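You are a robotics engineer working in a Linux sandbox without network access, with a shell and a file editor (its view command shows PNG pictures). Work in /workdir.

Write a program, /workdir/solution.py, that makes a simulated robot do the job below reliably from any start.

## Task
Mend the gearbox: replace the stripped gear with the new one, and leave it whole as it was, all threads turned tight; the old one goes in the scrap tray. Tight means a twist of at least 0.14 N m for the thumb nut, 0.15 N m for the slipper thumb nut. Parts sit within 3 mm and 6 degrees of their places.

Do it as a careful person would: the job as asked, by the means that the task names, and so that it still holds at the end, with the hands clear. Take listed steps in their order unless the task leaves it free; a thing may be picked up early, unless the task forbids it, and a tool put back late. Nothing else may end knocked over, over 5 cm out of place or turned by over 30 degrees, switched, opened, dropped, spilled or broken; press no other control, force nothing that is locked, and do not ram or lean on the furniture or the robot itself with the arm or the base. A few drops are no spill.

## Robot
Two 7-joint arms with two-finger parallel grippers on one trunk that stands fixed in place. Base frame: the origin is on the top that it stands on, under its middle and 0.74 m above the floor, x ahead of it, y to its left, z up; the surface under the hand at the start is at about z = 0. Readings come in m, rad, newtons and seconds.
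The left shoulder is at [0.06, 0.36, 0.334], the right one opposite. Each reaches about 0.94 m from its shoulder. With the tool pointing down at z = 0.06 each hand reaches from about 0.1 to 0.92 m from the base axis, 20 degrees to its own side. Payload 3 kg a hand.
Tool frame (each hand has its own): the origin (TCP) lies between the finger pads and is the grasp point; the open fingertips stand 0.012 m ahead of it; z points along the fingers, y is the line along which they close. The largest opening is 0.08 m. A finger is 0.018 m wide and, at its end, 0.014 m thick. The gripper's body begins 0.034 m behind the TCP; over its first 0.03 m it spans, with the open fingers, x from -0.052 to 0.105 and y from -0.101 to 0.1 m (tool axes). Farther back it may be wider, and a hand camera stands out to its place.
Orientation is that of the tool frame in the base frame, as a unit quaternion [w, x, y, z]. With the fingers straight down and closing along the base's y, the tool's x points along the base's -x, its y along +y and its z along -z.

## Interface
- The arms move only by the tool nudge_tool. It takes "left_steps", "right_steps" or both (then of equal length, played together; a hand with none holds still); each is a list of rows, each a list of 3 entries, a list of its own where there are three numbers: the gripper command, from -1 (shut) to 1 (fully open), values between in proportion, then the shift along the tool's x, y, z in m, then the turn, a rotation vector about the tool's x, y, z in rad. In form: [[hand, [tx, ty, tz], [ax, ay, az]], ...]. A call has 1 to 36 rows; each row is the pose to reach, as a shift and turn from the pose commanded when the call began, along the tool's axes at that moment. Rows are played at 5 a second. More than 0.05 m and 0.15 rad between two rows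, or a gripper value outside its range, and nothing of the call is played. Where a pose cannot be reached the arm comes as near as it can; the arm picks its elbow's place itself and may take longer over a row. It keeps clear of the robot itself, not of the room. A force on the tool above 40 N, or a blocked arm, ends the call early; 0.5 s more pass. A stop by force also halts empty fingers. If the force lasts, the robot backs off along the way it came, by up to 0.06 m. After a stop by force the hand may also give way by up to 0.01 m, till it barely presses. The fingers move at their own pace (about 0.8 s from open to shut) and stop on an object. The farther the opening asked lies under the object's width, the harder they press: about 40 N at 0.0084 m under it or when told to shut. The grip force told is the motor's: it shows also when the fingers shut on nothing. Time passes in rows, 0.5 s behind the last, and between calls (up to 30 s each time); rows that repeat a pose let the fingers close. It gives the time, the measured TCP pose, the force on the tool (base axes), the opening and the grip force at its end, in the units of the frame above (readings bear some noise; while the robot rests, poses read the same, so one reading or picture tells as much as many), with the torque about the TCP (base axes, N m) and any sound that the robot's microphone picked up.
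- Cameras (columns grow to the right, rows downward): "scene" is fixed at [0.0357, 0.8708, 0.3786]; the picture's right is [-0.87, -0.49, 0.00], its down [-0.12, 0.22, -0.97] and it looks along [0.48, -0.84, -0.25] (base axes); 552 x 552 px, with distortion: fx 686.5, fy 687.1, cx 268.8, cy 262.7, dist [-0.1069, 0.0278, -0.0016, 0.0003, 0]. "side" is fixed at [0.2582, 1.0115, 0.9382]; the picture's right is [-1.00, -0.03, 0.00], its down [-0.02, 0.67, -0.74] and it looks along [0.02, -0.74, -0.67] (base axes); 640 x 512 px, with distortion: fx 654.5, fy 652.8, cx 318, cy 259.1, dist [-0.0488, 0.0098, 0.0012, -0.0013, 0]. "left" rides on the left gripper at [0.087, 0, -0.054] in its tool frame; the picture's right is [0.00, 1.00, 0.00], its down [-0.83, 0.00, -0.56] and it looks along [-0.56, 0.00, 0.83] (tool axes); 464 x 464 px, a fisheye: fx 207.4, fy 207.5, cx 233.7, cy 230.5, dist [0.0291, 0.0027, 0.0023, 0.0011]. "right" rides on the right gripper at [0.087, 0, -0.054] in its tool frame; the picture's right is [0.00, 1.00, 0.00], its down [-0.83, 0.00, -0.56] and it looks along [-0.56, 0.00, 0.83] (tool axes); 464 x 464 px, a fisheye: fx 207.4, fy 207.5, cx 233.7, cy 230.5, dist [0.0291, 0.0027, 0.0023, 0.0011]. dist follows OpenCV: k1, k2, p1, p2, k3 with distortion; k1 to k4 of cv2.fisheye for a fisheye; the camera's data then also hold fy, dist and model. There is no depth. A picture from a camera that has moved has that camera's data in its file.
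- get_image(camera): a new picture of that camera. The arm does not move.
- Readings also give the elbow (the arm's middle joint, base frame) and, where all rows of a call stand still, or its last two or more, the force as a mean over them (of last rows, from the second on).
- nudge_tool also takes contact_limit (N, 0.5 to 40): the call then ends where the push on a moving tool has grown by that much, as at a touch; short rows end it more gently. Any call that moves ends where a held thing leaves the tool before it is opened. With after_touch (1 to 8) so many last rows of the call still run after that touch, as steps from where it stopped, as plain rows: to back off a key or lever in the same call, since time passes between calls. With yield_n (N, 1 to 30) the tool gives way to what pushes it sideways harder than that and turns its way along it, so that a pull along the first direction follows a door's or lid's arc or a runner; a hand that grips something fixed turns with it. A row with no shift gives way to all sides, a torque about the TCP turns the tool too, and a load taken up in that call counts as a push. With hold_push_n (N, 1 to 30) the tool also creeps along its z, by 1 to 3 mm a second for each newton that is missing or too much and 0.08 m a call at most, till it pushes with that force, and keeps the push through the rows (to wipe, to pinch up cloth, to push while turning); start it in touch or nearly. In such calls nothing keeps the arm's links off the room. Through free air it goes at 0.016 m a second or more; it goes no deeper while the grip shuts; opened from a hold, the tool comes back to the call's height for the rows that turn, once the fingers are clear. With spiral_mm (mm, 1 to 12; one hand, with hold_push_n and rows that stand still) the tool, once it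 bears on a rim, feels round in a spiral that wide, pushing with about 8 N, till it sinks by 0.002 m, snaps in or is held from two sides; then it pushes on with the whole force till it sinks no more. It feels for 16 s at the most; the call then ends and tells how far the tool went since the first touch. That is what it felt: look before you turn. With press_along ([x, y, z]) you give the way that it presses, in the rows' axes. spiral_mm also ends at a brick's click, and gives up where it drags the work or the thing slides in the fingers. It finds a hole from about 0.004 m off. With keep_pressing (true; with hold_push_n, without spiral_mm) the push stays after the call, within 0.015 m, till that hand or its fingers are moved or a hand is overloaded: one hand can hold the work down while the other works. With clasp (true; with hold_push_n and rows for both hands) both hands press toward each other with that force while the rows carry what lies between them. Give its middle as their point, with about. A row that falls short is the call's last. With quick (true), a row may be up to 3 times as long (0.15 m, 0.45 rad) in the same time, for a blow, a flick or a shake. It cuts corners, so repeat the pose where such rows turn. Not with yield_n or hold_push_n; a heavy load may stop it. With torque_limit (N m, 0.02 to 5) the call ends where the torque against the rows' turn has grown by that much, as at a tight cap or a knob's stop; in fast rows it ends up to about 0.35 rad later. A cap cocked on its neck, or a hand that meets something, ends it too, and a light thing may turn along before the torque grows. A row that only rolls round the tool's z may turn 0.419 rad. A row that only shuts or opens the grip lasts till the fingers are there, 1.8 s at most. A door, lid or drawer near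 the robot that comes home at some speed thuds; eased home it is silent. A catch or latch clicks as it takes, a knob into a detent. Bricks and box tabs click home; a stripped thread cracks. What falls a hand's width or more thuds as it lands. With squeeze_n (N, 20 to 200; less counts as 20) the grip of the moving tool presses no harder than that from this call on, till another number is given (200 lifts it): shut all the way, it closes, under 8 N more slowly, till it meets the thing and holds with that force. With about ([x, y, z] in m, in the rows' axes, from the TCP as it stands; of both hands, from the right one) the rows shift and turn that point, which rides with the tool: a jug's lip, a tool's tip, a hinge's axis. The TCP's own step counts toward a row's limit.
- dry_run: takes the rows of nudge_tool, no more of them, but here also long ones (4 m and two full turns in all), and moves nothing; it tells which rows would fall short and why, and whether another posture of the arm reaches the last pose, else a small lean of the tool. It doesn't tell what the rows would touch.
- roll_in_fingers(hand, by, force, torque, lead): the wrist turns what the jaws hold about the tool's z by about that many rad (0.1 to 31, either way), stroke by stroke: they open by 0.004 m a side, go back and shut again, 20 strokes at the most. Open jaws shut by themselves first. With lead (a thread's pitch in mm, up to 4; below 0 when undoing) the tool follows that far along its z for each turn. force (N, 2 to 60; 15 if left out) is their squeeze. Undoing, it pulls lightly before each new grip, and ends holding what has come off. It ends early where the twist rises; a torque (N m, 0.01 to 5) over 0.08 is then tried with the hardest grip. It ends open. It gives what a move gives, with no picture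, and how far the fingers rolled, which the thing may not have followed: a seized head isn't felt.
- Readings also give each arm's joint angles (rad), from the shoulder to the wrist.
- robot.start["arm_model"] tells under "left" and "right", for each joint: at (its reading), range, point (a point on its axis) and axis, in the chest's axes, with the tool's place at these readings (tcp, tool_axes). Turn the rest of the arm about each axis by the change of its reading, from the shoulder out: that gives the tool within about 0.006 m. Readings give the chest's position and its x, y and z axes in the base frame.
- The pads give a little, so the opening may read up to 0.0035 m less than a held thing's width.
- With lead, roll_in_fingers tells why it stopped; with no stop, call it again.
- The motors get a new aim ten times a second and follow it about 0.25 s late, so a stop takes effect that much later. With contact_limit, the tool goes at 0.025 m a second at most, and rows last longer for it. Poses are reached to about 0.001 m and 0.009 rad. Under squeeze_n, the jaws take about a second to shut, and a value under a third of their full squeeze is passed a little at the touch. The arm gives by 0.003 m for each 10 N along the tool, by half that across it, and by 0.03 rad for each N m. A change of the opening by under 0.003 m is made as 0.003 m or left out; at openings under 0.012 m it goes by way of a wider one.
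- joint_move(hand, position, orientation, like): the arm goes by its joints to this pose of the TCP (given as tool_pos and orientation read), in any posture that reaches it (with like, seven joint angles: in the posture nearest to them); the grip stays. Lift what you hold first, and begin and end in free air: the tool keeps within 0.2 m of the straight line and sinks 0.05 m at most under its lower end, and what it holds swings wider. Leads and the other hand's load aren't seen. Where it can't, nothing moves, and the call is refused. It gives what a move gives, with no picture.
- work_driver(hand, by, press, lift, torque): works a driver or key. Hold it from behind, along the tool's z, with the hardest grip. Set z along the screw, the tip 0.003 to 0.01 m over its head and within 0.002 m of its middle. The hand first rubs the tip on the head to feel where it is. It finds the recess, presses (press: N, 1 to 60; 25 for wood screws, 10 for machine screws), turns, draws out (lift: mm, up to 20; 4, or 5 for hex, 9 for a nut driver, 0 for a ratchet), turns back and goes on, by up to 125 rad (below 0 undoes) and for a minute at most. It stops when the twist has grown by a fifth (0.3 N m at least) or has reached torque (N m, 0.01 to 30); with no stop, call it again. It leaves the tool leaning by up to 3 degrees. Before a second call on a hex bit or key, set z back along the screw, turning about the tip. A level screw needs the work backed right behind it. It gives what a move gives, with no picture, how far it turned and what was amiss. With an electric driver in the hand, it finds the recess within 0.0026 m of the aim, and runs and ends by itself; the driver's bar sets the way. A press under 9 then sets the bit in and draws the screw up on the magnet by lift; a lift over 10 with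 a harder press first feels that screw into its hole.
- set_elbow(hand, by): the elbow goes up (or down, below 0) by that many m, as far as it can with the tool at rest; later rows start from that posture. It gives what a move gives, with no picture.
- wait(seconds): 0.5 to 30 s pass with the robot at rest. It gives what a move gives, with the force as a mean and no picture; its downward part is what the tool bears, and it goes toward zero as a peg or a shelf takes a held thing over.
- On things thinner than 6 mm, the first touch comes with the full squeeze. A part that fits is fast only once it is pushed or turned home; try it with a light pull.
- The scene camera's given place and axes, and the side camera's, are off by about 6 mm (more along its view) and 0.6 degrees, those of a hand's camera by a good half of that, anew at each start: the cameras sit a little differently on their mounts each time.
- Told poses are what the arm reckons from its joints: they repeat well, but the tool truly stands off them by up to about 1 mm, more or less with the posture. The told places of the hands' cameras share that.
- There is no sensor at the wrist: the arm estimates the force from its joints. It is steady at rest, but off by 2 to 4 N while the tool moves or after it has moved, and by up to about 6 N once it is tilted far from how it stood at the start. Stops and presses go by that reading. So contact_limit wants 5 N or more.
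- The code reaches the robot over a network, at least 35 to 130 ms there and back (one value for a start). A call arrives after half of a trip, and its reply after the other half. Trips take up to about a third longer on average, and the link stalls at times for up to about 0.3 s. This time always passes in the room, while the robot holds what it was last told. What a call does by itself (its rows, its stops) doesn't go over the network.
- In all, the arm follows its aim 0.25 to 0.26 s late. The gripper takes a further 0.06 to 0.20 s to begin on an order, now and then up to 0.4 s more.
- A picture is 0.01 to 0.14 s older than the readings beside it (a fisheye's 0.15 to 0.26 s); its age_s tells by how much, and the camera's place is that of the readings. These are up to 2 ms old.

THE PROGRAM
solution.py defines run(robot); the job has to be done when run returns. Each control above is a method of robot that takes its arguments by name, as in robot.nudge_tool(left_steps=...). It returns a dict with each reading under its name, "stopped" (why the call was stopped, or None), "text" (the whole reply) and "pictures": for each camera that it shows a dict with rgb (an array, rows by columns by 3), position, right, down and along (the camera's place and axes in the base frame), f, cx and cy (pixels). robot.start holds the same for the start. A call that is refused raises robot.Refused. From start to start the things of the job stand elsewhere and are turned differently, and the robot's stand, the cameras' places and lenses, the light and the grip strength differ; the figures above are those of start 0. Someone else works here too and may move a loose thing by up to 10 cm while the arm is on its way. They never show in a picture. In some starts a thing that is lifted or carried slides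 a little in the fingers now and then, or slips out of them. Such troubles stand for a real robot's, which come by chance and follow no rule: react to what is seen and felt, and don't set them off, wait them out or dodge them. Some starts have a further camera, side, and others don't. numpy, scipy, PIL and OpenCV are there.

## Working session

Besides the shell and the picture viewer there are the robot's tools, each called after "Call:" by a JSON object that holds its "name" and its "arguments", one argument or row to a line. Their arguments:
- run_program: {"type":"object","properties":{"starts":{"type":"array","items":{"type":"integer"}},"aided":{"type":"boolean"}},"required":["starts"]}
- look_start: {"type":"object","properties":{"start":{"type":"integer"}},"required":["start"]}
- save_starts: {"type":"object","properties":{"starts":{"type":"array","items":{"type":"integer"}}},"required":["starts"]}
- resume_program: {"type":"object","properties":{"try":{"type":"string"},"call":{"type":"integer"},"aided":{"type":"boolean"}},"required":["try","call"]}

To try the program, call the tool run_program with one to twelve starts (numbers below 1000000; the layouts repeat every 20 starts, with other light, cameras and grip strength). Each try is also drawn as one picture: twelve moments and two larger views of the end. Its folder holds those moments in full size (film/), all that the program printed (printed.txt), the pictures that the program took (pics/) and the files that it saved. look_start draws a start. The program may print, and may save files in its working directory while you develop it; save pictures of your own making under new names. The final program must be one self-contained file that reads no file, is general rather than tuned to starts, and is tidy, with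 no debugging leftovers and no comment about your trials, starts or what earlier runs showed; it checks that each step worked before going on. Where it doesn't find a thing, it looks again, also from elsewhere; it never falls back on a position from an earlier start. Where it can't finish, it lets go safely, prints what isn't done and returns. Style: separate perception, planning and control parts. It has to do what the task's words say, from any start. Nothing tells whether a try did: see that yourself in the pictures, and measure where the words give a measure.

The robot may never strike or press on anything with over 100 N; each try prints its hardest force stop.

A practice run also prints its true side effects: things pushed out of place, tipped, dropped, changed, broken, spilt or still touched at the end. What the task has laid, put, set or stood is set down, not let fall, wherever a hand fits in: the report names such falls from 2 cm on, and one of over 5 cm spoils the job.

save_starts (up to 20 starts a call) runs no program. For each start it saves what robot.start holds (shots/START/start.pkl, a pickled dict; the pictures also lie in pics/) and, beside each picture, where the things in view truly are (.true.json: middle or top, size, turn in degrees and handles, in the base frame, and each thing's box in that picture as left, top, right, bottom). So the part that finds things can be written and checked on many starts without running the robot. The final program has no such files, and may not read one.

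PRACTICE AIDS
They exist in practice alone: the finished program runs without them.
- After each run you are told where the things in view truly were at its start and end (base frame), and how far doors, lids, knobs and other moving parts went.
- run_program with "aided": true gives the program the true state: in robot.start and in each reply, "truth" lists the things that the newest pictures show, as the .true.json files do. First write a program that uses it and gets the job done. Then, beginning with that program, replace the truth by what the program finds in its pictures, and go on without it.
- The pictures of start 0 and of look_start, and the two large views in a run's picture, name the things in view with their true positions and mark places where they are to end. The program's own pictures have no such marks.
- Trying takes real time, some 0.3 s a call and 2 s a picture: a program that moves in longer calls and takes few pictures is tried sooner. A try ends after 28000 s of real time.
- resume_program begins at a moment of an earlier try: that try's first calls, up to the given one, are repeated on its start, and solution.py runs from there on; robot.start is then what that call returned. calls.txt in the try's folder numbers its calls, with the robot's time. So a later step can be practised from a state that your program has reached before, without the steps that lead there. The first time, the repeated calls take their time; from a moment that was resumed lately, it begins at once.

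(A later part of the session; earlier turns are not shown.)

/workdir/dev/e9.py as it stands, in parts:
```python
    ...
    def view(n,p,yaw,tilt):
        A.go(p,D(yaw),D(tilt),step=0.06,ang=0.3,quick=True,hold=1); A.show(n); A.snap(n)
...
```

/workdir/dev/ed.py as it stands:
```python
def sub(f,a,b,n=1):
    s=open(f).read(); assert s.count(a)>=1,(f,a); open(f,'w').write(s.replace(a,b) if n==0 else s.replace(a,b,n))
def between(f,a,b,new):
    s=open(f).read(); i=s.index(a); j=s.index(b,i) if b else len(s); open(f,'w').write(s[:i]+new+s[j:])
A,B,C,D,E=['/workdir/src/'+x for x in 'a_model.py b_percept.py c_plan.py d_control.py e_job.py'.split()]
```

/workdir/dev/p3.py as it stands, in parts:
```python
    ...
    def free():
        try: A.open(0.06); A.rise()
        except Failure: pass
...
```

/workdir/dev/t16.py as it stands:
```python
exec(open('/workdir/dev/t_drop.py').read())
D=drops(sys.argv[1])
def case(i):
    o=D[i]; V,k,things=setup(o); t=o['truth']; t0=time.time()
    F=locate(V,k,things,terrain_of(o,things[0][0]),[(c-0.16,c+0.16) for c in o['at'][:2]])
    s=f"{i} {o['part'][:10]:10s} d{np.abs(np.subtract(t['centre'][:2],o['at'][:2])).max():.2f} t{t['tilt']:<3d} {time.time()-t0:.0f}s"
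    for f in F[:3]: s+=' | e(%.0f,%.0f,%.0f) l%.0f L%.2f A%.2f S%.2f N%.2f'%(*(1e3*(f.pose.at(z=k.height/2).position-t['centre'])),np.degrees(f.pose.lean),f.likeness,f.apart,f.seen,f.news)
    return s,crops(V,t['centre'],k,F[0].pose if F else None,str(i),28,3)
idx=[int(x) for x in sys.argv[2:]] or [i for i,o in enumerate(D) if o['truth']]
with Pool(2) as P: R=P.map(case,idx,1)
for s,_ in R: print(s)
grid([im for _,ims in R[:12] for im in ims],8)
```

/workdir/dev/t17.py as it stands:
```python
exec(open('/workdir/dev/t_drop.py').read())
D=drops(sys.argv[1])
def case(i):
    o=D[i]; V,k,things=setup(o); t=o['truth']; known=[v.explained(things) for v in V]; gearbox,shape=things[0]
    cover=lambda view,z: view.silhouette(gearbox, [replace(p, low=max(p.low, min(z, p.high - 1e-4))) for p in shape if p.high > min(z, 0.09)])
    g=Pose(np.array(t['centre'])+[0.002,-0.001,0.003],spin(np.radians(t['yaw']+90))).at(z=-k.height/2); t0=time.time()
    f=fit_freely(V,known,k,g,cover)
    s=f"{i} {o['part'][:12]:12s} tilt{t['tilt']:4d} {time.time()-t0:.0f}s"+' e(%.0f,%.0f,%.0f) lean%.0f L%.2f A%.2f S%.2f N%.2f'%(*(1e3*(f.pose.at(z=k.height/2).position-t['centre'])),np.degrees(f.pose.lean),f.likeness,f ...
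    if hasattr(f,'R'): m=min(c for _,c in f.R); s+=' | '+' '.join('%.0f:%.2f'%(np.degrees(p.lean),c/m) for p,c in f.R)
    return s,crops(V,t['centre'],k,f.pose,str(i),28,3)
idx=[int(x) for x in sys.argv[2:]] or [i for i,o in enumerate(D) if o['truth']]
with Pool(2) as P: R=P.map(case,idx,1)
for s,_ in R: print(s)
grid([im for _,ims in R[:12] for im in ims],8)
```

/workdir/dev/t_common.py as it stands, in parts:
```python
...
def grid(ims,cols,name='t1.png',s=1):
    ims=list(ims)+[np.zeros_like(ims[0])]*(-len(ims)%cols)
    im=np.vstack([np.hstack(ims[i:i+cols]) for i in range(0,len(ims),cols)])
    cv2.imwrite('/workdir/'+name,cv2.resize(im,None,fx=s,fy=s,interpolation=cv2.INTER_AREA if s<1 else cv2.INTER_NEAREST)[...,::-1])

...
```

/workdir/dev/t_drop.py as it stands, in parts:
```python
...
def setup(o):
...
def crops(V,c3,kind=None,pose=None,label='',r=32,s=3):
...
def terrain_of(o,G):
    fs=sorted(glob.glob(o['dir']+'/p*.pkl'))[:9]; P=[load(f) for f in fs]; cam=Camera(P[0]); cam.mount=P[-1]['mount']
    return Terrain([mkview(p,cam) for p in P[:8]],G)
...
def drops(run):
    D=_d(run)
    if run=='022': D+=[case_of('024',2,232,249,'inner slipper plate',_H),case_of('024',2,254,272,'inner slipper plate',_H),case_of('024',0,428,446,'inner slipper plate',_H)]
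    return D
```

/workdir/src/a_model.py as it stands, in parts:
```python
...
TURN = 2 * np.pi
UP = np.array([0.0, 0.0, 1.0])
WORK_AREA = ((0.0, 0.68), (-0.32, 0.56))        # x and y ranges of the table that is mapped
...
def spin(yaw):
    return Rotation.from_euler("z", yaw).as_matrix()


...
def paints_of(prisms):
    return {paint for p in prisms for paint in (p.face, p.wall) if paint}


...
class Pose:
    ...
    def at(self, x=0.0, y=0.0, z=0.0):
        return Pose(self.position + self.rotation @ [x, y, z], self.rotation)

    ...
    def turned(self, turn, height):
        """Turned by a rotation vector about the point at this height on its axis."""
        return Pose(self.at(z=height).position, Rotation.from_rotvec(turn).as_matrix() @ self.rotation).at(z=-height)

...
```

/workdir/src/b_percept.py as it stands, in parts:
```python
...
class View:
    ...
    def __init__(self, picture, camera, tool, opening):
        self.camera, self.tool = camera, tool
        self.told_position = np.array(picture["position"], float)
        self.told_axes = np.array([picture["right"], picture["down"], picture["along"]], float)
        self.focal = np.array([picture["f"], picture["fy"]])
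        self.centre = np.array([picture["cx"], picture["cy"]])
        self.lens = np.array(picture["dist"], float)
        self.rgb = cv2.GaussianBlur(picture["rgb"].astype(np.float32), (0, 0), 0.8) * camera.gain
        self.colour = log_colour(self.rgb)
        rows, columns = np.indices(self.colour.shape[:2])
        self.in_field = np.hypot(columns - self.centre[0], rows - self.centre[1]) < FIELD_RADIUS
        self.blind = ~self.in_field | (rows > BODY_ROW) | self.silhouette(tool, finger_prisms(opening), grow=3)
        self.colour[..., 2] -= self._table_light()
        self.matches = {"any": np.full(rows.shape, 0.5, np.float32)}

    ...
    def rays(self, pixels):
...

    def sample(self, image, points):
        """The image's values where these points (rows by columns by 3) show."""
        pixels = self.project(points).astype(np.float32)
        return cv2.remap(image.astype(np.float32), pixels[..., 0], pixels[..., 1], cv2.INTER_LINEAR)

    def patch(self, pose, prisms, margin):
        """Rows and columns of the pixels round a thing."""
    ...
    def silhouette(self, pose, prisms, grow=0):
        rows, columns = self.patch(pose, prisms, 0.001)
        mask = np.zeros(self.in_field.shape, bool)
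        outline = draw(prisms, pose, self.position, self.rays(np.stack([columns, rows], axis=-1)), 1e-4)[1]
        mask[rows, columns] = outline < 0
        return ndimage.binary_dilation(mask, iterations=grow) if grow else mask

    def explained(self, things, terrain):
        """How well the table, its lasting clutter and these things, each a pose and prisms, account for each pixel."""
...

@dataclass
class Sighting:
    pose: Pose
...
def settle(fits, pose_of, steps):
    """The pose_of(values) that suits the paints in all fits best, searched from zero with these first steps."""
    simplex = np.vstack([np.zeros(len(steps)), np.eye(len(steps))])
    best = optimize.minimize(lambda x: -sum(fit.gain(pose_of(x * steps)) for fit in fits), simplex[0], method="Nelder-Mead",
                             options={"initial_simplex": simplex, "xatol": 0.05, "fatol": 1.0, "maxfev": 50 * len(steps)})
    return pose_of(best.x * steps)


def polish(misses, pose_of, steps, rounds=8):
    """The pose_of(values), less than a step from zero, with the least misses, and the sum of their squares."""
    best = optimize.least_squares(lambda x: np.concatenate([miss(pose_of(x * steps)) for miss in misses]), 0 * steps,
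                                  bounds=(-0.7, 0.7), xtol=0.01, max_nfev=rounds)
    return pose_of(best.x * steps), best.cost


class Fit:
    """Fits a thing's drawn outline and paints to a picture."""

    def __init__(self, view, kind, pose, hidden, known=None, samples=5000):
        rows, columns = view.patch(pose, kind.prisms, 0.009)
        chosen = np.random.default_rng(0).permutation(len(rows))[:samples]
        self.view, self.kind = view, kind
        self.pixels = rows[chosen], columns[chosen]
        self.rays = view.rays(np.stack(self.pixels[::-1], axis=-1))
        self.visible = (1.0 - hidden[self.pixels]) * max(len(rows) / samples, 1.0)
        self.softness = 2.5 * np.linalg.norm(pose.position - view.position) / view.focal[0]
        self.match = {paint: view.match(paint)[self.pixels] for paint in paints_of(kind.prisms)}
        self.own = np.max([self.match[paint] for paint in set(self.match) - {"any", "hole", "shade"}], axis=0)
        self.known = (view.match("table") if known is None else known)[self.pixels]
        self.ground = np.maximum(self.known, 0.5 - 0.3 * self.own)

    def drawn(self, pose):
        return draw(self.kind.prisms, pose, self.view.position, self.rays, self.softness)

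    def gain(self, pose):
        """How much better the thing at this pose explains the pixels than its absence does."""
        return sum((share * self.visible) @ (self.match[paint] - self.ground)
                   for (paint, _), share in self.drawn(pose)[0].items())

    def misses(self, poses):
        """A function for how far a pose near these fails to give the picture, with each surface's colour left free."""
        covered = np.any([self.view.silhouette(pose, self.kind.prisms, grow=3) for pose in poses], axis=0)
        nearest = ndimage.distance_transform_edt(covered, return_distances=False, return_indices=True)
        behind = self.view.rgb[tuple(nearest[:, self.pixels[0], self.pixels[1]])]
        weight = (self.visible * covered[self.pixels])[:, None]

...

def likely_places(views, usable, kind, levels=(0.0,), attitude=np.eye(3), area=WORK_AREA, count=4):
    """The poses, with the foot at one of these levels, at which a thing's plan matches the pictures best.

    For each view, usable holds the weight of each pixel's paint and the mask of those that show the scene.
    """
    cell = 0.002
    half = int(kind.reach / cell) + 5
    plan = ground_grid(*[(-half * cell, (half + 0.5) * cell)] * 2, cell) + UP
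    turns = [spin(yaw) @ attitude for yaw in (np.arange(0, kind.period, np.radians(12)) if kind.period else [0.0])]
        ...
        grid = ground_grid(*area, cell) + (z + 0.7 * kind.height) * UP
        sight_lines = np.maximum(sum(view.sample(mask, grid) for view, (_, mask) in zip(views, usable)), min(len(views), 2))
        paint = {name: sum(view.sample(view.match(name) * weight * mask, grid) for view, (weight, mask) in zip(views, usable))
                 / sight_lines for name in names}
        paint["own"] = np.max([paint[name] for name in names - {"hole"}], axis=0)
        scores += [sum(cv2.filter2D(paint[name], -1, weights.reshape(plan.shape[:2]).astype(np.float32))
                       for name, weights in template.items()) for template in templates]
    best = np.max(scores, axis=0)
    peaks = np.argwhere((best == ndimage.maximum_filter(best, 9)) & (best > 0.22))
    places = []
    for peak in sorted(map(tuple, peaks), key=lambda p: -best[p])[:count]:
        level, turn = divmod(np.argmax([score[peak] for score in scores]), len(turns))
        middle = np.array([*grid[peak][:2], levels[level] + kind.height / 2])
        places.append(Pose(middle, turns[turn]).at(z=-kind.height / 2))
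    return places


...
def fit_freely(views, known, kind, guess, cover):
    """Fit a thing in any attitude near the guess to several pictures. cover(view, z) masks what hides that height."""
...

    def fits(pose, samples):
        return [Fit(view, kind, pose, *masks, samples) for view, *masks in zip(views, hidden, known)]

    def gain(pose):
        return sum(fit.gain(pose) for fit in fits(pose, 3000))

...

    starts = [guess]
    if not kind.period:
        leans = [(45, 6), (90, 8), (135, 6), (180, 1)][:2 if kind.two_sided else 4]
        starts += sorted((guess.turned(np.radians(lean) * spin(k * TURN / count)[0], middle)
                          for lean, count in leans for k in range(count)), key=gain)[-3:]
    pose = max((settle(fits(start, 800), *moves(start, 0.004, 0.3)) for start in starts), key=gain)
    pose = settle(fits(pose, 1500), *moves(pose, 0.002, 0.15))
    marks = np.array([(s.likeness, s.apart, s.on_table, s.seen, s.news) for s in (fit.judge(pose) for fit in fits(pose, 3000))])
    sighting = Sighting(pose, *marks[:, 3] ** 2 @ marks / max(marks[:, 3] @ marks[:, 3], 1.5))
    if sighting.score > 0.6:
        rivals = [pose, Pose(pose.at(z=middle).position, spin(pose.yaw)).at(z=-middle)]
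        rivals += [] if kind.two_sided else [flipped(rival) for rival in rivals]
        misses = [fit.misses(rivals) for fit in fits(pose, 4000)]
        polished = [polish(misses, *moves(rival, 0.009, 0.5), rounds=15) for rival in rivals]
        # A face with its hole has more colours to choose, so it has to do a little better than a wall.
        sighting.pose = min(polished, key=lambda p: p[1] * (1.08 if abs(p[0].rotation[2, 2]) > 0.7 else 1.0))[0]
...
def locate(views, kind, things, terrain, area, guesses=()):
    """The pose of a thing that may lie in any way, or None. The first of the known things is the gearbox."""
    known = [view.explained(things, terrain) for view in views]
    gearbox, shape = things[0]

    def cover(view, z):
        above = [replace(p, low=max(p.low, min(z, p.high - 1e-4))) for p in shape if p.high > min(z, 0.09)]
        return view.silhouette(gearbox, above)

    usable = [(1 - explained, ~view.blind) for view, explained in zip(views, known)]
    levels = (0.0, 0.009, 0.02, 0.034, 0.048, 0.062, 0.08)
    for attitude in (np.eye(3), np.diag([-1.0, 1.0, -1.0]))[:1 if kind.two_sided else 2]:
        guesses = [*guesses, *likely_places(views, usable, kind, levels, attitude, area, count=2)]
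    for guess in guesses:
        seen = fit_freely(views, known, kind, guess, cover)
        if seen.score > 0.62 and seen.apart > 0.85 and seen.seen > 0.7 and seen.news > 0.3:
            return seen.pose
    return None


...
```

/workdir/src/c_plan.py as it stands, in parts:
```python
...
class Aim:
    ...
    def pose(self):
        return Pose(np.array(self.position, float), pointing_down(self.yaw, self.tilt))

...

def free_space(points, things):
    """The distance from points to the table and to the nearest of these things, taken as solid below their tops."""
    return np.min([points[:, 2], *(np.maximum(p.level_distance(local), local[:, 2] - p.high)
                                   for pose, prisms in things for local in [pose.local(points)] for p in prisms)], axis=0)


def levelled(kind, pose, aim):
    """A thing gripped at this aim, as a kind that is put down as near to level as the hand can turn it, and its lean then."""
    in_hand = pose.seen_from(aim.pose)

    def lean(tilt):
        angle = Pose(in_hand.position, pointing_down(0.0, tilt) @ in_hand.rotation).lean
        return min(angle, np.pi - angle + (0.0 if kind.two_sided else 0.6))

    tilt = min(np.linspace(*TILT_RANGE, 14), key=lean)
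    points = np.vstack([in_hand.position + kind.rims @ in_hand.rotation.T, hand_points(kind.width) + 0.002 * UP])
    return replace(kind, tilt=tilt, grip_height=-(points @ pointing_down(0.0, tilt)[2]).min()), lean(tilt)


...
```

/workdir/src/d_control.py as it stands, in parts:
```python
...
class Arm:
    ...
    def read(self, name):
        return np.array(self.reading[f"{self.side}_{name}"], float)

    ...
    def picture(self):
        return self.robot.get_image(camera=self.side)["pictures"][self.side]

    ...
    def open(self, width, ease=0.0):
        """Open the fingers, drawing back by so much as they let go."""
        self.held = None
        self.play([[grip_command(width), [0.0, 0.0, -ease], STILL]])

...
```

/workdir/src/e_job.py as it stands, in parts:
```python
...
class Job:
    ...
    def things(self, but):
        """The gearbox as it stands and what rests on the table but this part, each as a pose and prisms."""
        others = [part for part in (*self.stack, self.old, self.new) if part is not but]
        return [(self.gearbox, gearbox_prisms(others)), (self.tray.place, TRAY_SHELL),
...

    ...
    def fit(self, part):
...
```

View /workdir/t1.png

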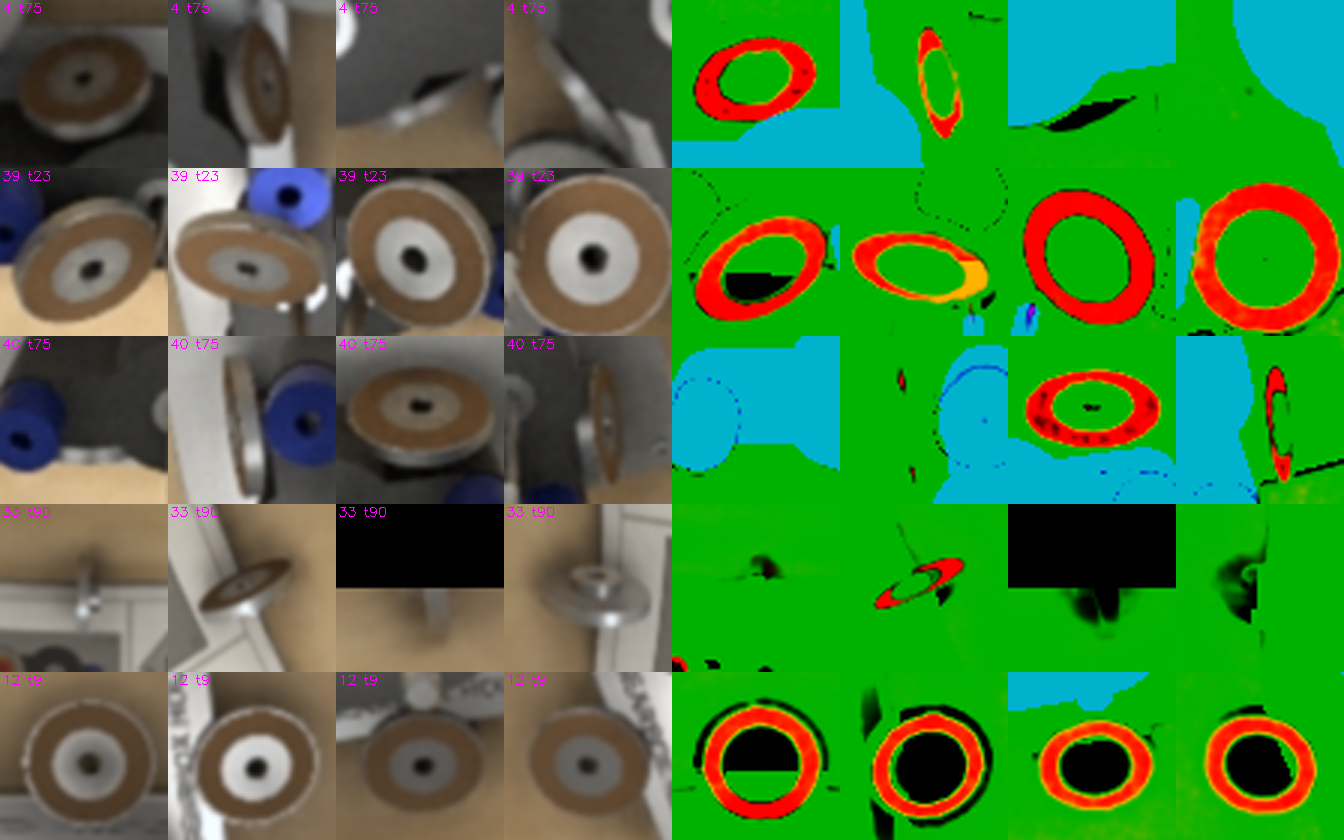

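```bash
cd /workdir && cat > /tmp/e11.py <<'EOF'
import sys; sys.path.insert(0,'/workdir/dev')
from ed import *
between(B,'class Fit:','    def drawn(','''class Fit:
    """Fits a thing's drawn outline and paints to a picture.

    Among other known things, the blurred pixels at the edge of a paint are counted with it.
    """

    def __init__(self, view, kind, pose, hidden, known=None, samples=5000):
        rows, columns = view.patch(pose, kind.prisms, 0.009)
        chosen = np.random.default_rng(0).permutation(len(rows))[:samples]
        self.view, self.kind = view, kind
        self.pixels = rows[chosen], columns[chosen]
        self.rays = view.rays(np.stack(self.pixels[::-1], axis=-1))
        self.visible = (1.0 - hidden[self.pixels]) * max(len(rows) / samples, 1.0)
        self.softness = 2.5 * np.linalg.norm(pose.position - view.position) / view.focal[0]
        match = view.match if known is None else view.widened
        self.match = {paint: match(paint)[self.pixels] for paint in paints_of(kind.prisms) - {"any"}}
        self.own = np.max([self.match[paint] for paint in set(self.match) - {"hole", "shade"}], axis=0)
        table = view.match("table")[self.pixels]
        self.known = table if known is None else known[self.pixels]
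        self.match["any"] = np.maximum(self.known - table, 0.5)
        self.ground = np.maximum(self.known, 0.5 - 0.3 * self.own)

''')
sub(B,'''        self.matches = {"any": np.full(rows.shape, 0.5, np.float32)}''','''        self.matches = {}''')
sub(B,'''    def sample(self, image''','''    def widened(self, paint):
        return cv2.dilate(self.match(paint), cv2.getStructuringElement(cv2.MORPH_CROSS, (3, 3)))

    def sample(self, image''')
sub(B,'area=WORK_AREA, count=4):','area=WORK_AREA, count=4, least=0.22):')
sub(B,'(best > 0.22)','(best > least)')
sub(B,'attitude, area, count=2)]','attitude, area, 3, 0.06)]')
EOF
python3 /tmp/e11.py
python3 - <<'EOF'
s=open('/workdir/dev/t17.py').read()
s=s.replace("known=[v.explained(things) for v in V]","T=terrain_of(o,things[0][0]); known=[v.explained(things,T) for v in V]")
open('/workdir/dev/t17.py','w').write(s)
s=open('/workdir/dev/t16.py').read()
s=s.replace("def case(i):","_ff=fit_freely; F=[]\ndef fit_freely(*a):\n    F.append(_ff(*a)); F[-1].g=a[3].at(z=a[2].height/2).position; return F[-1]\ndef case(i):\n    F.clear()").replace("F=locate(V","P=locate(V").replace("F[:3]","F[-1:]").replace("""{time.time()-t0:.0f}s\"""","""{time.time()-t0:.0f}s n{len(F)} {'FOUND' if P else '-'} g{[round(1e3*np.linalg.norm(f.g-t['centre'])) for f in F]}\"""").replace("F[0].pose if F else None","P")
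open('/workdir/dev/t16.py','w').write(s)
EOF
time python3 dev/t17.py 022 4 39 40 33 18 37 7 9 1 22 5 27; time python3 dev/t16.py 022 4 39 40 33 41 7
```

```text
4 inner slippe tilt  75 12s e(19,11,28) lean151 L0.03 A0.03 S0.00 N0.01
39 inner slippe tilt  23 21s e(0,-0,1) lean23 L0.90 A0.99 S0.99 N0.37
40 inner slippe tilt  75 16s e(6,-0,1) lean105 L0.63 A0.99 S0.93 N0.24
33 inner slippe tilt  90 7s e(7,-7,12) lean42 L0.32 A1.00 S1.00 N0.05
18 pressure pla tilt  19 14s e(2,0,-6) lean167 L0.97 A1.00 S1.00 N0.99
37 new gear     tilt  90 14s e(-3,0,2) lean115 L0.84 A0.94 S1.00 N0.61
7 new gear     tilt  10 12s e(1,-1,-0) lean13 L0.98 A1.00 S1.00 N0.06
9 slipper spri tilt   0 6s e(1,-1,2) lean81 L0.97 A1.00 S1.00 N0.88
1 slipper spri tilt  90 6s e(0,1,-2) lean87 L0.90 A0.99 S0.96 N0.92
22 slipper spri tilt   0 4s e(-0,0,-2) lean1 L0.91 A1.00 S1.00 N0.93
5 thumb nut by tilt  90 5s e(-0,0,-0) lean89 L0.95 A0.99 S1.00 N0.99
27 thumb nut by tilt  90 3s e(-0,-0,-1) lean18 L0.94 A0.99 S0.96 N0.92
4 inner slip d0.02 t75  69s n6 - g[198, 3, 24, 100, 107, 118] | e(60,90,-21) l123 L0.49 A0.79 S0.98 N0.16
39 inner slip d0.01 t23  26s n1 FOUND g[12] | e(0,-0,0) l23 L0.90 A0.99 S1.00 N0.37
40 inner slip d0.03 t75  48s n6 - g[156, 22, 154, 188, 159, 201] | e(141,138,1) l136 L0.10 A0.10 S0.04 N0.00
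33 inner slip d0.18 t90  29s n3 FOUND g[225, 71, 69] | e(-14,-15,65) l18 L0.95 A0.93 S1.00 N0.32
41 inner slip d0.25 t180 51s n6 - g[142, 112, 107, 112, 107, 142] | e(12,-113,86) l151 L0.44 A0.50 S0.67 N0.37
7 new gear   d0.00 t10  38s n6 - g[171, 165, 150, 172, 165, 150] | e(-168,-5,89) l147 L0.54 A0.44 S0.61 N0.63
real	1m41.487s
user	3m11.395s
sys	0m2.914s

real	2m18.996s
user	4m17.686s
sys	0m1.270s
```

```bash
cd /workdir && cat > /tmp/e12.py <<'EOF'
import sys; sys.path.insert(0,'/workdir/dev')
from ed import *
sub(B,'known=None, samples=5000):\n        rows, columns = view.patch(pose, kind.prisms, 0.009)','known=None, samples=5000, margin=0.009):\n        rows, columns = view.patch(pose, kind.prisms, margin)')
between(B,'    def fits(pose, samples):','    marks = np.array','''    def fits(pose, samples, margin=0.009):
        return [Fit(view, kind, pose, *masks, samples, margin) for view, *masks in zip(views, hidden, known)]

    def moves(pose, shift, turn):
        def moved(x):
            return Pose(pose.position + x[:3], pose.rotation).turned(pose.rotation[:, :len(x) - 3] @ x[3:], middle)
        return moved, np.array([shift] * 3 + ([turn / 4, turn, turn / 4] if kind.period else [turn, turn]))

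    def flipped(pose):
        return pose.turned(np.pi * pose.rotation[:, 1], middle)

    if kind.period:
        pose = settle(fits(guess, 800), *moves(guess, 0.004, 0.3))
    else:
        pose = scour(fits(guess, 900, 0.018), *moves(guess, 0.018, 1.75))
    pose = settle(fits(pose, 1500), *moves(pose, 0.002, 0.15))
''')
sub(B,'''def polish(misses''','''def scour(fits, pose_of, bounds):
    """The same, searched all over the range within these bounds."""
    best = optimize.differential_evolution(lambda x: -sum(fit.gain(pose_of(x)) for fit in fits), list(zip(-bounds, bounds)),
                                           x0=0 * bounds, popsize=12, maxiter=20, tol=0.02, polish=False, seed=0)
    return pose_of(best.x)


def polish(misses''')
sub(B,'''        if seen.score > 0.62 and seen.apart > 0.85 and seen.seen > 0.7 and seen.news > 0.3:
            return seen.pose
''','''        gap = free_space(seen.pose.position + kind.rims @ seen.pose.rotation.T, things).min()
        if seen.score > 0.62 and seen.apart > 0.85 and seen.seen > 0.6 and seen.news > 0.18 and gap < 0.007:
            sunk = -free_space(seen.pose.position + kind.rims @ seen.pose.rotation.T, [(gearbox, shape[:1])]).min()
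            return Pose(seen.pose.position + np.clip(sunk, 0.0, 0.008) * UP, seen.pose.rotation)
''')
# free_space moves to the model
s=open(C).read(); i=s.index('def free_space('); j=s.index('def levelled('); fs=s[i:j]; open(C,'w').write(s[:i]+s[j:])
sub(A,'@dataclass\nclass Part:',fs+'@dataclass\nclass Part:')
EOF
python3 /tmp/e12.py; time python3 dev/t17.py 022 4 39 40 33 18 37 7 9 1 22 5 27 2 23 17 12
```

```text
4 inner slippe tilt  75 13s e(14,6,-7) lean61 L0.40 A0.42 S0.36 N0.12
39 inner slippe tilt  23 23s e(0,-0,0) lean23 L0.90 A0.99 S1.00 N0.37
40 inner slippe tilt  75 11s e(-18,19,14) lean89 L0.00 A0.00 S0.00 N0.00
33 inner slippe tilt  90 14s e(21,-1,12) lean138 L0.65 A1.00 S1.00 N0.04
18 pressure pla tilt  19 15s e(2,0,-6) lean167 L0.97 A1.00 S1.00 N0.99
37 new gear     tilt  90 15s e(-3,-0,6) lean16 L0.90 A0.96 S1.00 N0.58
7 new gear     tilt  10 20s e(1,4,10) lean106 L0.96 A1.00 S1.00 N0.06
9 slipper spri tilt   0 12s e(0,1,-0) lean7 L0.97 A0.99 S1.00 N0.88
1 slipper spri tilt  90 9s e(0,1,-2) lean85 L0.90 A0.99 S0.96 N0.91
22 slipper spri tilt   0 13s e(-0,0,-2) lean1 L0.89 A1.00 S1.00 N0.92
5 thumb nut by tilt  90 10s e(-0,0,-0) lean89 L0.95 A0.99 S1.00 N0.99
27 thumb nut by tilt  90 10s e(-0,-0,-1) lean19 L0.94 A0.99 S0.96 N0.92
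2 pressure pla tilt 180 17s e(1,-0,-1) lean176 L0.95 A1.00 S0.89 N0.99
23 pressure pla tilt 180 17s e(0,0,0) lean178 L0.98 A1.00 S1.00 N1.00
17 new gear     tilt 180 17s e(0,1,-0) lean176 L0.95 A1.00 S1.00 N0.98
12 inner slippe tilt   9 21s e(0,1,1) lean8 L0.86 A0.98 S1.00 N0.57
real	2m59.327s
user	5m31.622s
sys	0m4.012s
```

```bash
cd /workdir && cat > /tmp/e13.py <<'EOF'
import sys; sys.path.insert(0,'/workdir/dev')
from ed import *
sub(B,'''        self.match["any"] = np.maximum(self.known - table, 0.5)
''','''        self.match["any"] = 0.5
        for paint in {"any", "grey", "hole"} & set(self.match):
            self.match[paint] = np.maximum(self.match[paint], (self.known - table) * view.match("shade")[self.pixels])
''')
sub(B,'''    Among other known things, the blurred pixels at the edge of a paint are counted with it.
''','''    Among other known things, the blurred edge of a paint counts with it, and bare metal may be as dark as they are.
''')
sub(B,'''        self.match["any"] = 0.5
''','''        self.match["any"] = np.full(len(table), 0.5)
''')
EOF
python3 /tmp/e13.py; time python3 dev/t17.py 022 4 39 40 33 25 3
```

```text
4 inner slippe tilt  75 11s e(21,2,17) lean147 L0.06 A0.06 S0.01 N0.01
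39 inner slippe tilt  23 20s e(18,0,-22) lean19 L0.84 A0.91 S1.00 N0.26
40 inner slippe tilt  75 20s e(6,-0,1) lean105 L0.69 A1.00 S0.94 N0.24
33 inner slippe tilt  90 16s e(16,-4,1) lean24 L0.66 A1.00 S1.00 N0.05
25 inner slippe tilt   3 20s e(-1,-0,1) lean3 L0.89 A1.00 S0.99 N0.49
3 spur gear    tilt  11 11s e(1,-0,0) lean12 L1.00 A1.00 S0.99 N0.71
real	1m8.486s
user	2m10.508s
sys	0m1.925s
```

```bash
cd /workdir && cat > /tmp/c.py <<'EOF'
exec(open('/workdir/dev/t_drop.py').read())
D=drops('022'); ims=[]
for i in (4,40,39):
    o=D[i]; V,k,th=setup(o); T=terrain_of(o,th[0][0]); c=np.array(o['truth']['centre']); gearbox,shape=th[0]; z=c[2]+0.006
    hid=[v.blind|v.silhouette(gearbox,[replace(p, low=max(p.low, min(z, p.high - 1e-4))) for p in shape if p.high > min(z, 0.09)]) for v in V]
    P0=Pose(c).at(z=-0.005); F=[Fit(v,k,P0,h,v.explained(th,T),4000,0.018) for v,h in zip(V,hid)]
    C=[P0.turned(np.radians(o['truth']['tilt'])*spin(a)[0],0.005) for a in np.arange(72)*TURN/72]
    P=max(C,key=lambda p:sum(f.gain(p) for f in F)); print(i,P.rotation[:,2],[round(f.gain(P)) for f in F])
    for f in F: print('   ',{s:(round((sh*f.visible).sum()),round((sh*f.visible)@(f.match[s[0]]-f.ground))) for s,sh in f.drawn(P)[0].items()})
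    Q=settle(F,lambda x:Pose(P.position+x[:3],P.rotation).turned(P.rotation[:,:2]@x[3:],0.0075),np.array([.002]*3+[.1]*2)); print('  settled',Q.at(z=.005).position-c,np.degrees(Q.lean),[round(f.gain(Q)) for f in F])
    ims+=crops(V,c,k,P,r=28,s=3)+crops(V,c,k,Q,r=28,s=3)
grid(ims,8)
EOF
python3 /tmp/c.py
```

```text
4 [-0.933  -0.25    0.2588] [236, -61, 31, -9]
    {('hole', False): (20, -2), ('any', True): (99, -2), ('grey', False): (393, -157), ('brown', False): (635, 397)}
    {('hole', False): (13, -2), ('any', True): (212, -7), ('grey', False): (197, -88), ('brown', False): (304, 35)}
    {('hole', False): (0, 0), ('grey', False): (85, 2), ('brown', False): (1, -1), ('any', True): (289, 30)}
    {('hole', False): (0, 0), ('grey', False): (35, 0), ('brown', False): (0, 0), ('any', True): (311, -9)}
  settled [ 0.0007 -0.0001 -0.0004] 77.47472542706012 [246, -28, 35, -8]
40 [ 0.9623 -0.0842  0.2588] [-2, -118, 132, 0]
    {('hole', False): (0, 0), ('grey', False): (7, 0), ('brown', False): (1, -1), ('any', True): (126, -1)}
    {('hole', False): (4, 0), ('any', True): (324, -18), ('grey', False): (83, -2), ('brown', False): (128, -99)}
    {('hole', False): (22, 6), ('any', True): (106, -23), ('grey', False): (446, -219), ('brown', False): (644, 367)}
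    {('hole', False): (6, 0), ('any', True): (226, 0), ('grey', False): (119, -16), ('brown', False): (173, 16)}
  settled [ 0.0004 -0.0001  0.0009] 77.49627331822067 [-8, -50, 128, 13]
39 [0.1954 0.3384 0.9205] [353, 7, 560, 577]
    {('hole', False): (36, 3), ('any', True): (291, -54), ('grey', False): (488, 62), ('brown', False): (736, 342)}
    {('hole', False): (32, 0), ('any', True): (297, -57), ('grey', False): (385, -32), ('brown', False): (611, 96)}
    {('hole', False): (44, 0), ('any', True): (193, -19), ('grey', False): (716, -38), ('brown', False): (1147, 616)}
    {('hole', False): (47, 0), ('any', True): (60, -4), ('grey', False): (901, -40), ('brown', False): (1341, 620)}
  settled [ 0.0006 -0.0003  0.0005] 23.323007818619285 [365, 40, 570, 598]
```

View /workdir/t1.png

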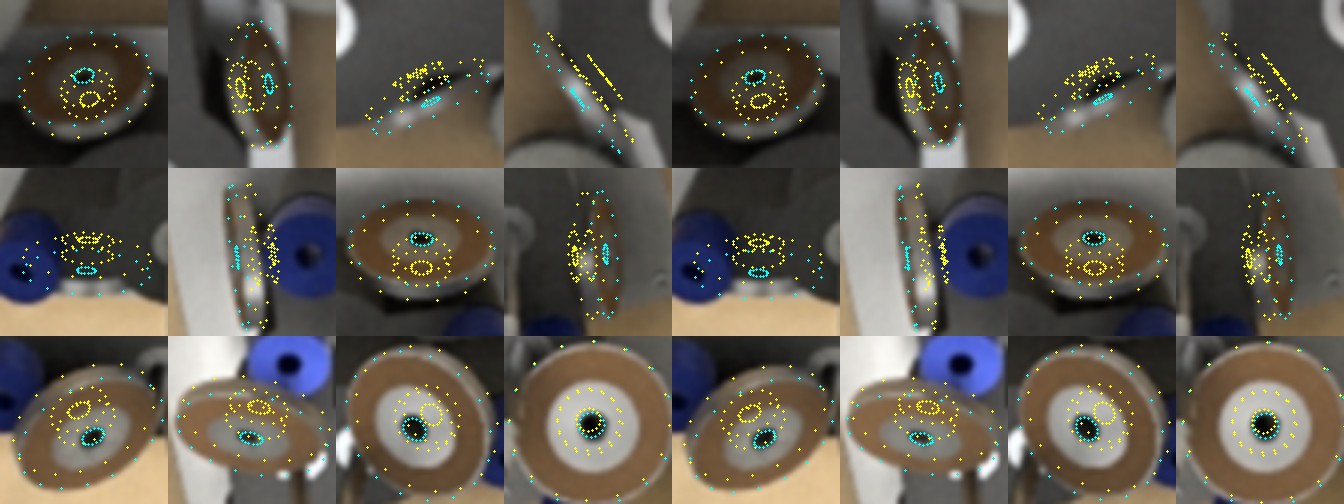

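```bash
cd /workdir && cat > /tmp/e14.py <<'EOF'
import sys; sys.path.insert(0,'/workdir/dev')
from ed import *
between(B,'''        self.match["any"] = np.full''','    def drawn(','''        self.match["any"] = np.maximum(self.known - table, 0.5)
        ground = np.maximum(self.known, 0.5 - 0.3 * self.own)
        self.worth = {paint: self.visible * np.maximum(match - ground, -1.0 if known is None else -0.3)
                      for paint, match in self.match.items()}

''')
sub(B,'''        return sum((share * self.visible) @ (self.match[paint] - self.ground)
                   for (paint, _), share in self.drawn(pose)[0].items())''','''        return sum(share @ self.worth[paint] for (paint, _), share in self.drawn(pose)[0].items())''')
sub(B,'the blurred edge of a paint counts with it, and bare metal may be as dark as they are.','the blurred edge of a paint counts with it, and a wrong paint weighs less.')
EOF
python3 /tmp/e14.py; time python3 dev/t17.py 022 4 39 40 33 25 3 37 18 27 5
```

```text
4 inner slippe tilt  75 20s e(-4,-2,1) lean104 L0.80 A1.00 S0.90 N0.24
39 inner slippe tilt  23 26s e(0,-0,0) lean23 L0.90 A0.99 S1.00 N0.36
40 inner slippe tilt  75 22s e(1,-0,0) lean75 L0.64 A1.00 S0.94 N0.23
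33 inner slippe tilt  90 21s e(8,1,7) lean7 L0.83 A0.91 S1.00 N0.05
25 inner slippe tilt   3 20s e(-1,-0,1) lean3 L0.88 A1.00 S0.99 N0.49
3 spur gear    tilt  11 11s e(1,-0,1) lean11 L0.99 A1.00 S0.99 N0.71
37 new gear     tilt  90 19s e(-2,0,1) lean114 L0.82 A0.95 S1.00 N0.61
18 pressure pla tilt  19 17s e(2,0,-6) lean167 L0.97 A1.00 S1.00 N0.99
27 thumb nut by tilt  90 9s e(-0,-0,-1) lean17 L0.91 A1.00 S0.97 N0.90
5 thumb nut by tilt  90 8s e(-0,1,-2) lean10 L0.85 A1.00 S1.00 N0.96
real	2m0.928s
user	3m53.364s
sys	0m1.866s
```

```bash
cd /workdir && cat > /tmp/e15.py <<'EOF'
import sys; sys.path.insert(0,'/workdir/dev')
from ed import *
between(B,'    def misses(self, poses):','        covered =','''    def misses(self, poses, hollow=False):
        """A function for how far a pose near these fails to give the picture, with each surface's colour left free.

        If the thing is hollow, its hole has to be a darker shade of its face.
        """
''')
between(B,'            shares = np.stack(list(self.drawn(pose)','            colours =','''            shares = self.drawn(pose)[0]
            wanted = weight * (self.view.rgb[self.pixels] - (1 - sum(shares.values()))[:, None] * behind)
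            if hollow:
                shares[self.kind.prisms[0].face, False] += 0.3 * shares.pop((self.kind.prisms[-1].face, False))
            shares = weight * np.stack(list(shares.values()), axis=-1)
''')
between(B,'        rivals = [pose, Pose(','    if kind.two_sided and','''        upright = Pose(pose.at(z=middle).position, spin(pose.yaw)).at(z=-middle)
        on_side = [upright.turned(np.pi / 2 * spin(k * np.pi / 8)[0], middle) for k in range(8 * (kind.width < 2 * kind.height))]
        misses = [fit.misses([pose, upright, flipped(upright), *on_side], hollow=True) for fit in fits(pose, 4000)]
        rivals = [pose, upright, *sorted(on_side, key=lambda p: sum(miss(p) @ miss(p) for miss in misses))[:1]]
        rivals += [] if kind.two_sided else [flipped(rival) for rival in rivals]
        R = sighting.R = [polish(misses, *moves(rival, 0.009, 0.5), rounds=15) for rival in rivals]
        sighting.pose = min(R, key=lambda p: p[1])[0]
''')
EOF
python3 /tmp/e15.py; time python3 dev/t17.py 022 1 5 6 9 14 19 21 22 27 30 34 36 37 18 2 17 12 15
```

```text
1 slipper spri tilt  90 9s e(0,0,-2) lean90 L0.89 A1.00 S0.96 N0.91 | 85:1.05 7:1.81 90:1.00
5 thumb nut by tilt  90 10s e(0,0,-1) lean89 L0.85 A1.00 S1.00 N0.96 | 50:1.47 13:1.29 89:1.00
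6 thumb nut by tilt   0 10s e(0,0,-0) lean0 L0.93 A1.00 S1.00 N1.00 | 0:1.00 0:1.00 90:3.82
9 slipper spri tilt   0 12s e(-0,1,0) lean14 L0.97 A0.99 S1.00 N0.88 | 96:1.84 14:1.00 85:1.15
14 thumb nut by tilt   0 9s e(1,-1,-1) lean5 L0.94 A1.00 S1.00 N0.96 | 5:1.00 5:1.00 87:2.76
19 thumb nut by tilt  90 10s e(0,0,0) lean89 L0.89 A1.00 S1.00 N1.00 | 89:1.00 17:1.63 91:1.00
21 slipper thum tilt  90 10s e(0,-1,-0) lean89 L0.96 A0.98 S0.98 N0.98 | 88:1.00 21:1.66 91:1.00
22 slipper spri tilt   0 10s e(-0,0,-2) lean1 L0.89 A1.00 S1.00 N0.91 | 88:3.06 1:1.00 88:2.95
27 thumb nut by tilt  90 9s e(-0,0,-1) lean89 L0.91 A1.00 S0.97 N0.90 | 20:1.19 19:1.23 89:1.00
30 slipper spri tilt   0 12s e(2,2,1) lean88 L0.97 A0.99 S1.00 N0.90 | 83:1.40 15:1.00 92:1.00
34 thumb nut by tilt  90 9s e(1,1,1) lean89 L0.85 A1.00 S1.00 N0.98 | 25:1.81 14:1.80 91:1.00
36 stripped gea tilt   0 16s e(2,-1,-1) lean1 L0.96 A0.99 S0.96 N0.60 | 1:1.00 1:1.00 90:3.17
37 new gear     tilt  90 18s e(-0,2,0) lean89 L0.82 A0.95 S1.00 N0.61 | 70:1.44 25:2.31 91:1.12 111:1.50 156:2.36 89:1.00
18 pressure pla tilt  19 15s e(1,-0,-1) lean15 L0.97 A1.00 S1.00 N0.99 | 15:1.00 15:1.00 166:1.04 166:1.04
2 pressure pla tilt 180 14s e(1,-0,-0) lean175 L0.94 A1.00 S0.89 N0.99 | 5:1.98 2:2.00 175:1.00 175:1.00
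17 new gear     tilt 180 18s e(0,1,-0) lean176 L0.94 A1.00 S1.00 N0.97 | 2:1.45 2:1.45 71:4.78 176:1.00 176:1.00 109:4.67
12 inner slippe tilt   9 27s e(0,1,1) lean8 L0.86 A0.98 S1.00 N0.57 | 8:1.00 8:1.00 174:5.47 174:5.42
15 gear cover   tilt   0 35s e(1,0,1) lean1 L0.80 A1.00 S1.00 N0.96 | 1:1.00 1:1.00 98:7.20 178:3.54 179:3.54 86:7.42
real	3m15.820s
user	6m4.145s
sys	0m4.274s
```

```bash
cd /workdir && ls && wc -l src/* && cat build.sh
```

```text
__pycache__
build.sh
dev
keep
lay.py
m_scene.png
m_side.png
mont.py
pics
runs
shots
solution.py
src
start0
t1.png
t2.png
  242 src/a_model.py
  531 src/b_percept.py
  212 src/c_plan.py
  223 src/d_control.py
  426 src/e_job.py
 1634 total
#!/bin/sh
cd /workdir; cat src/[a-e]_*.py > solution.py; [ "$1" = dev ] && cat dev/wrap.py >> solution.py; python3 -m py_compile solution.py
```

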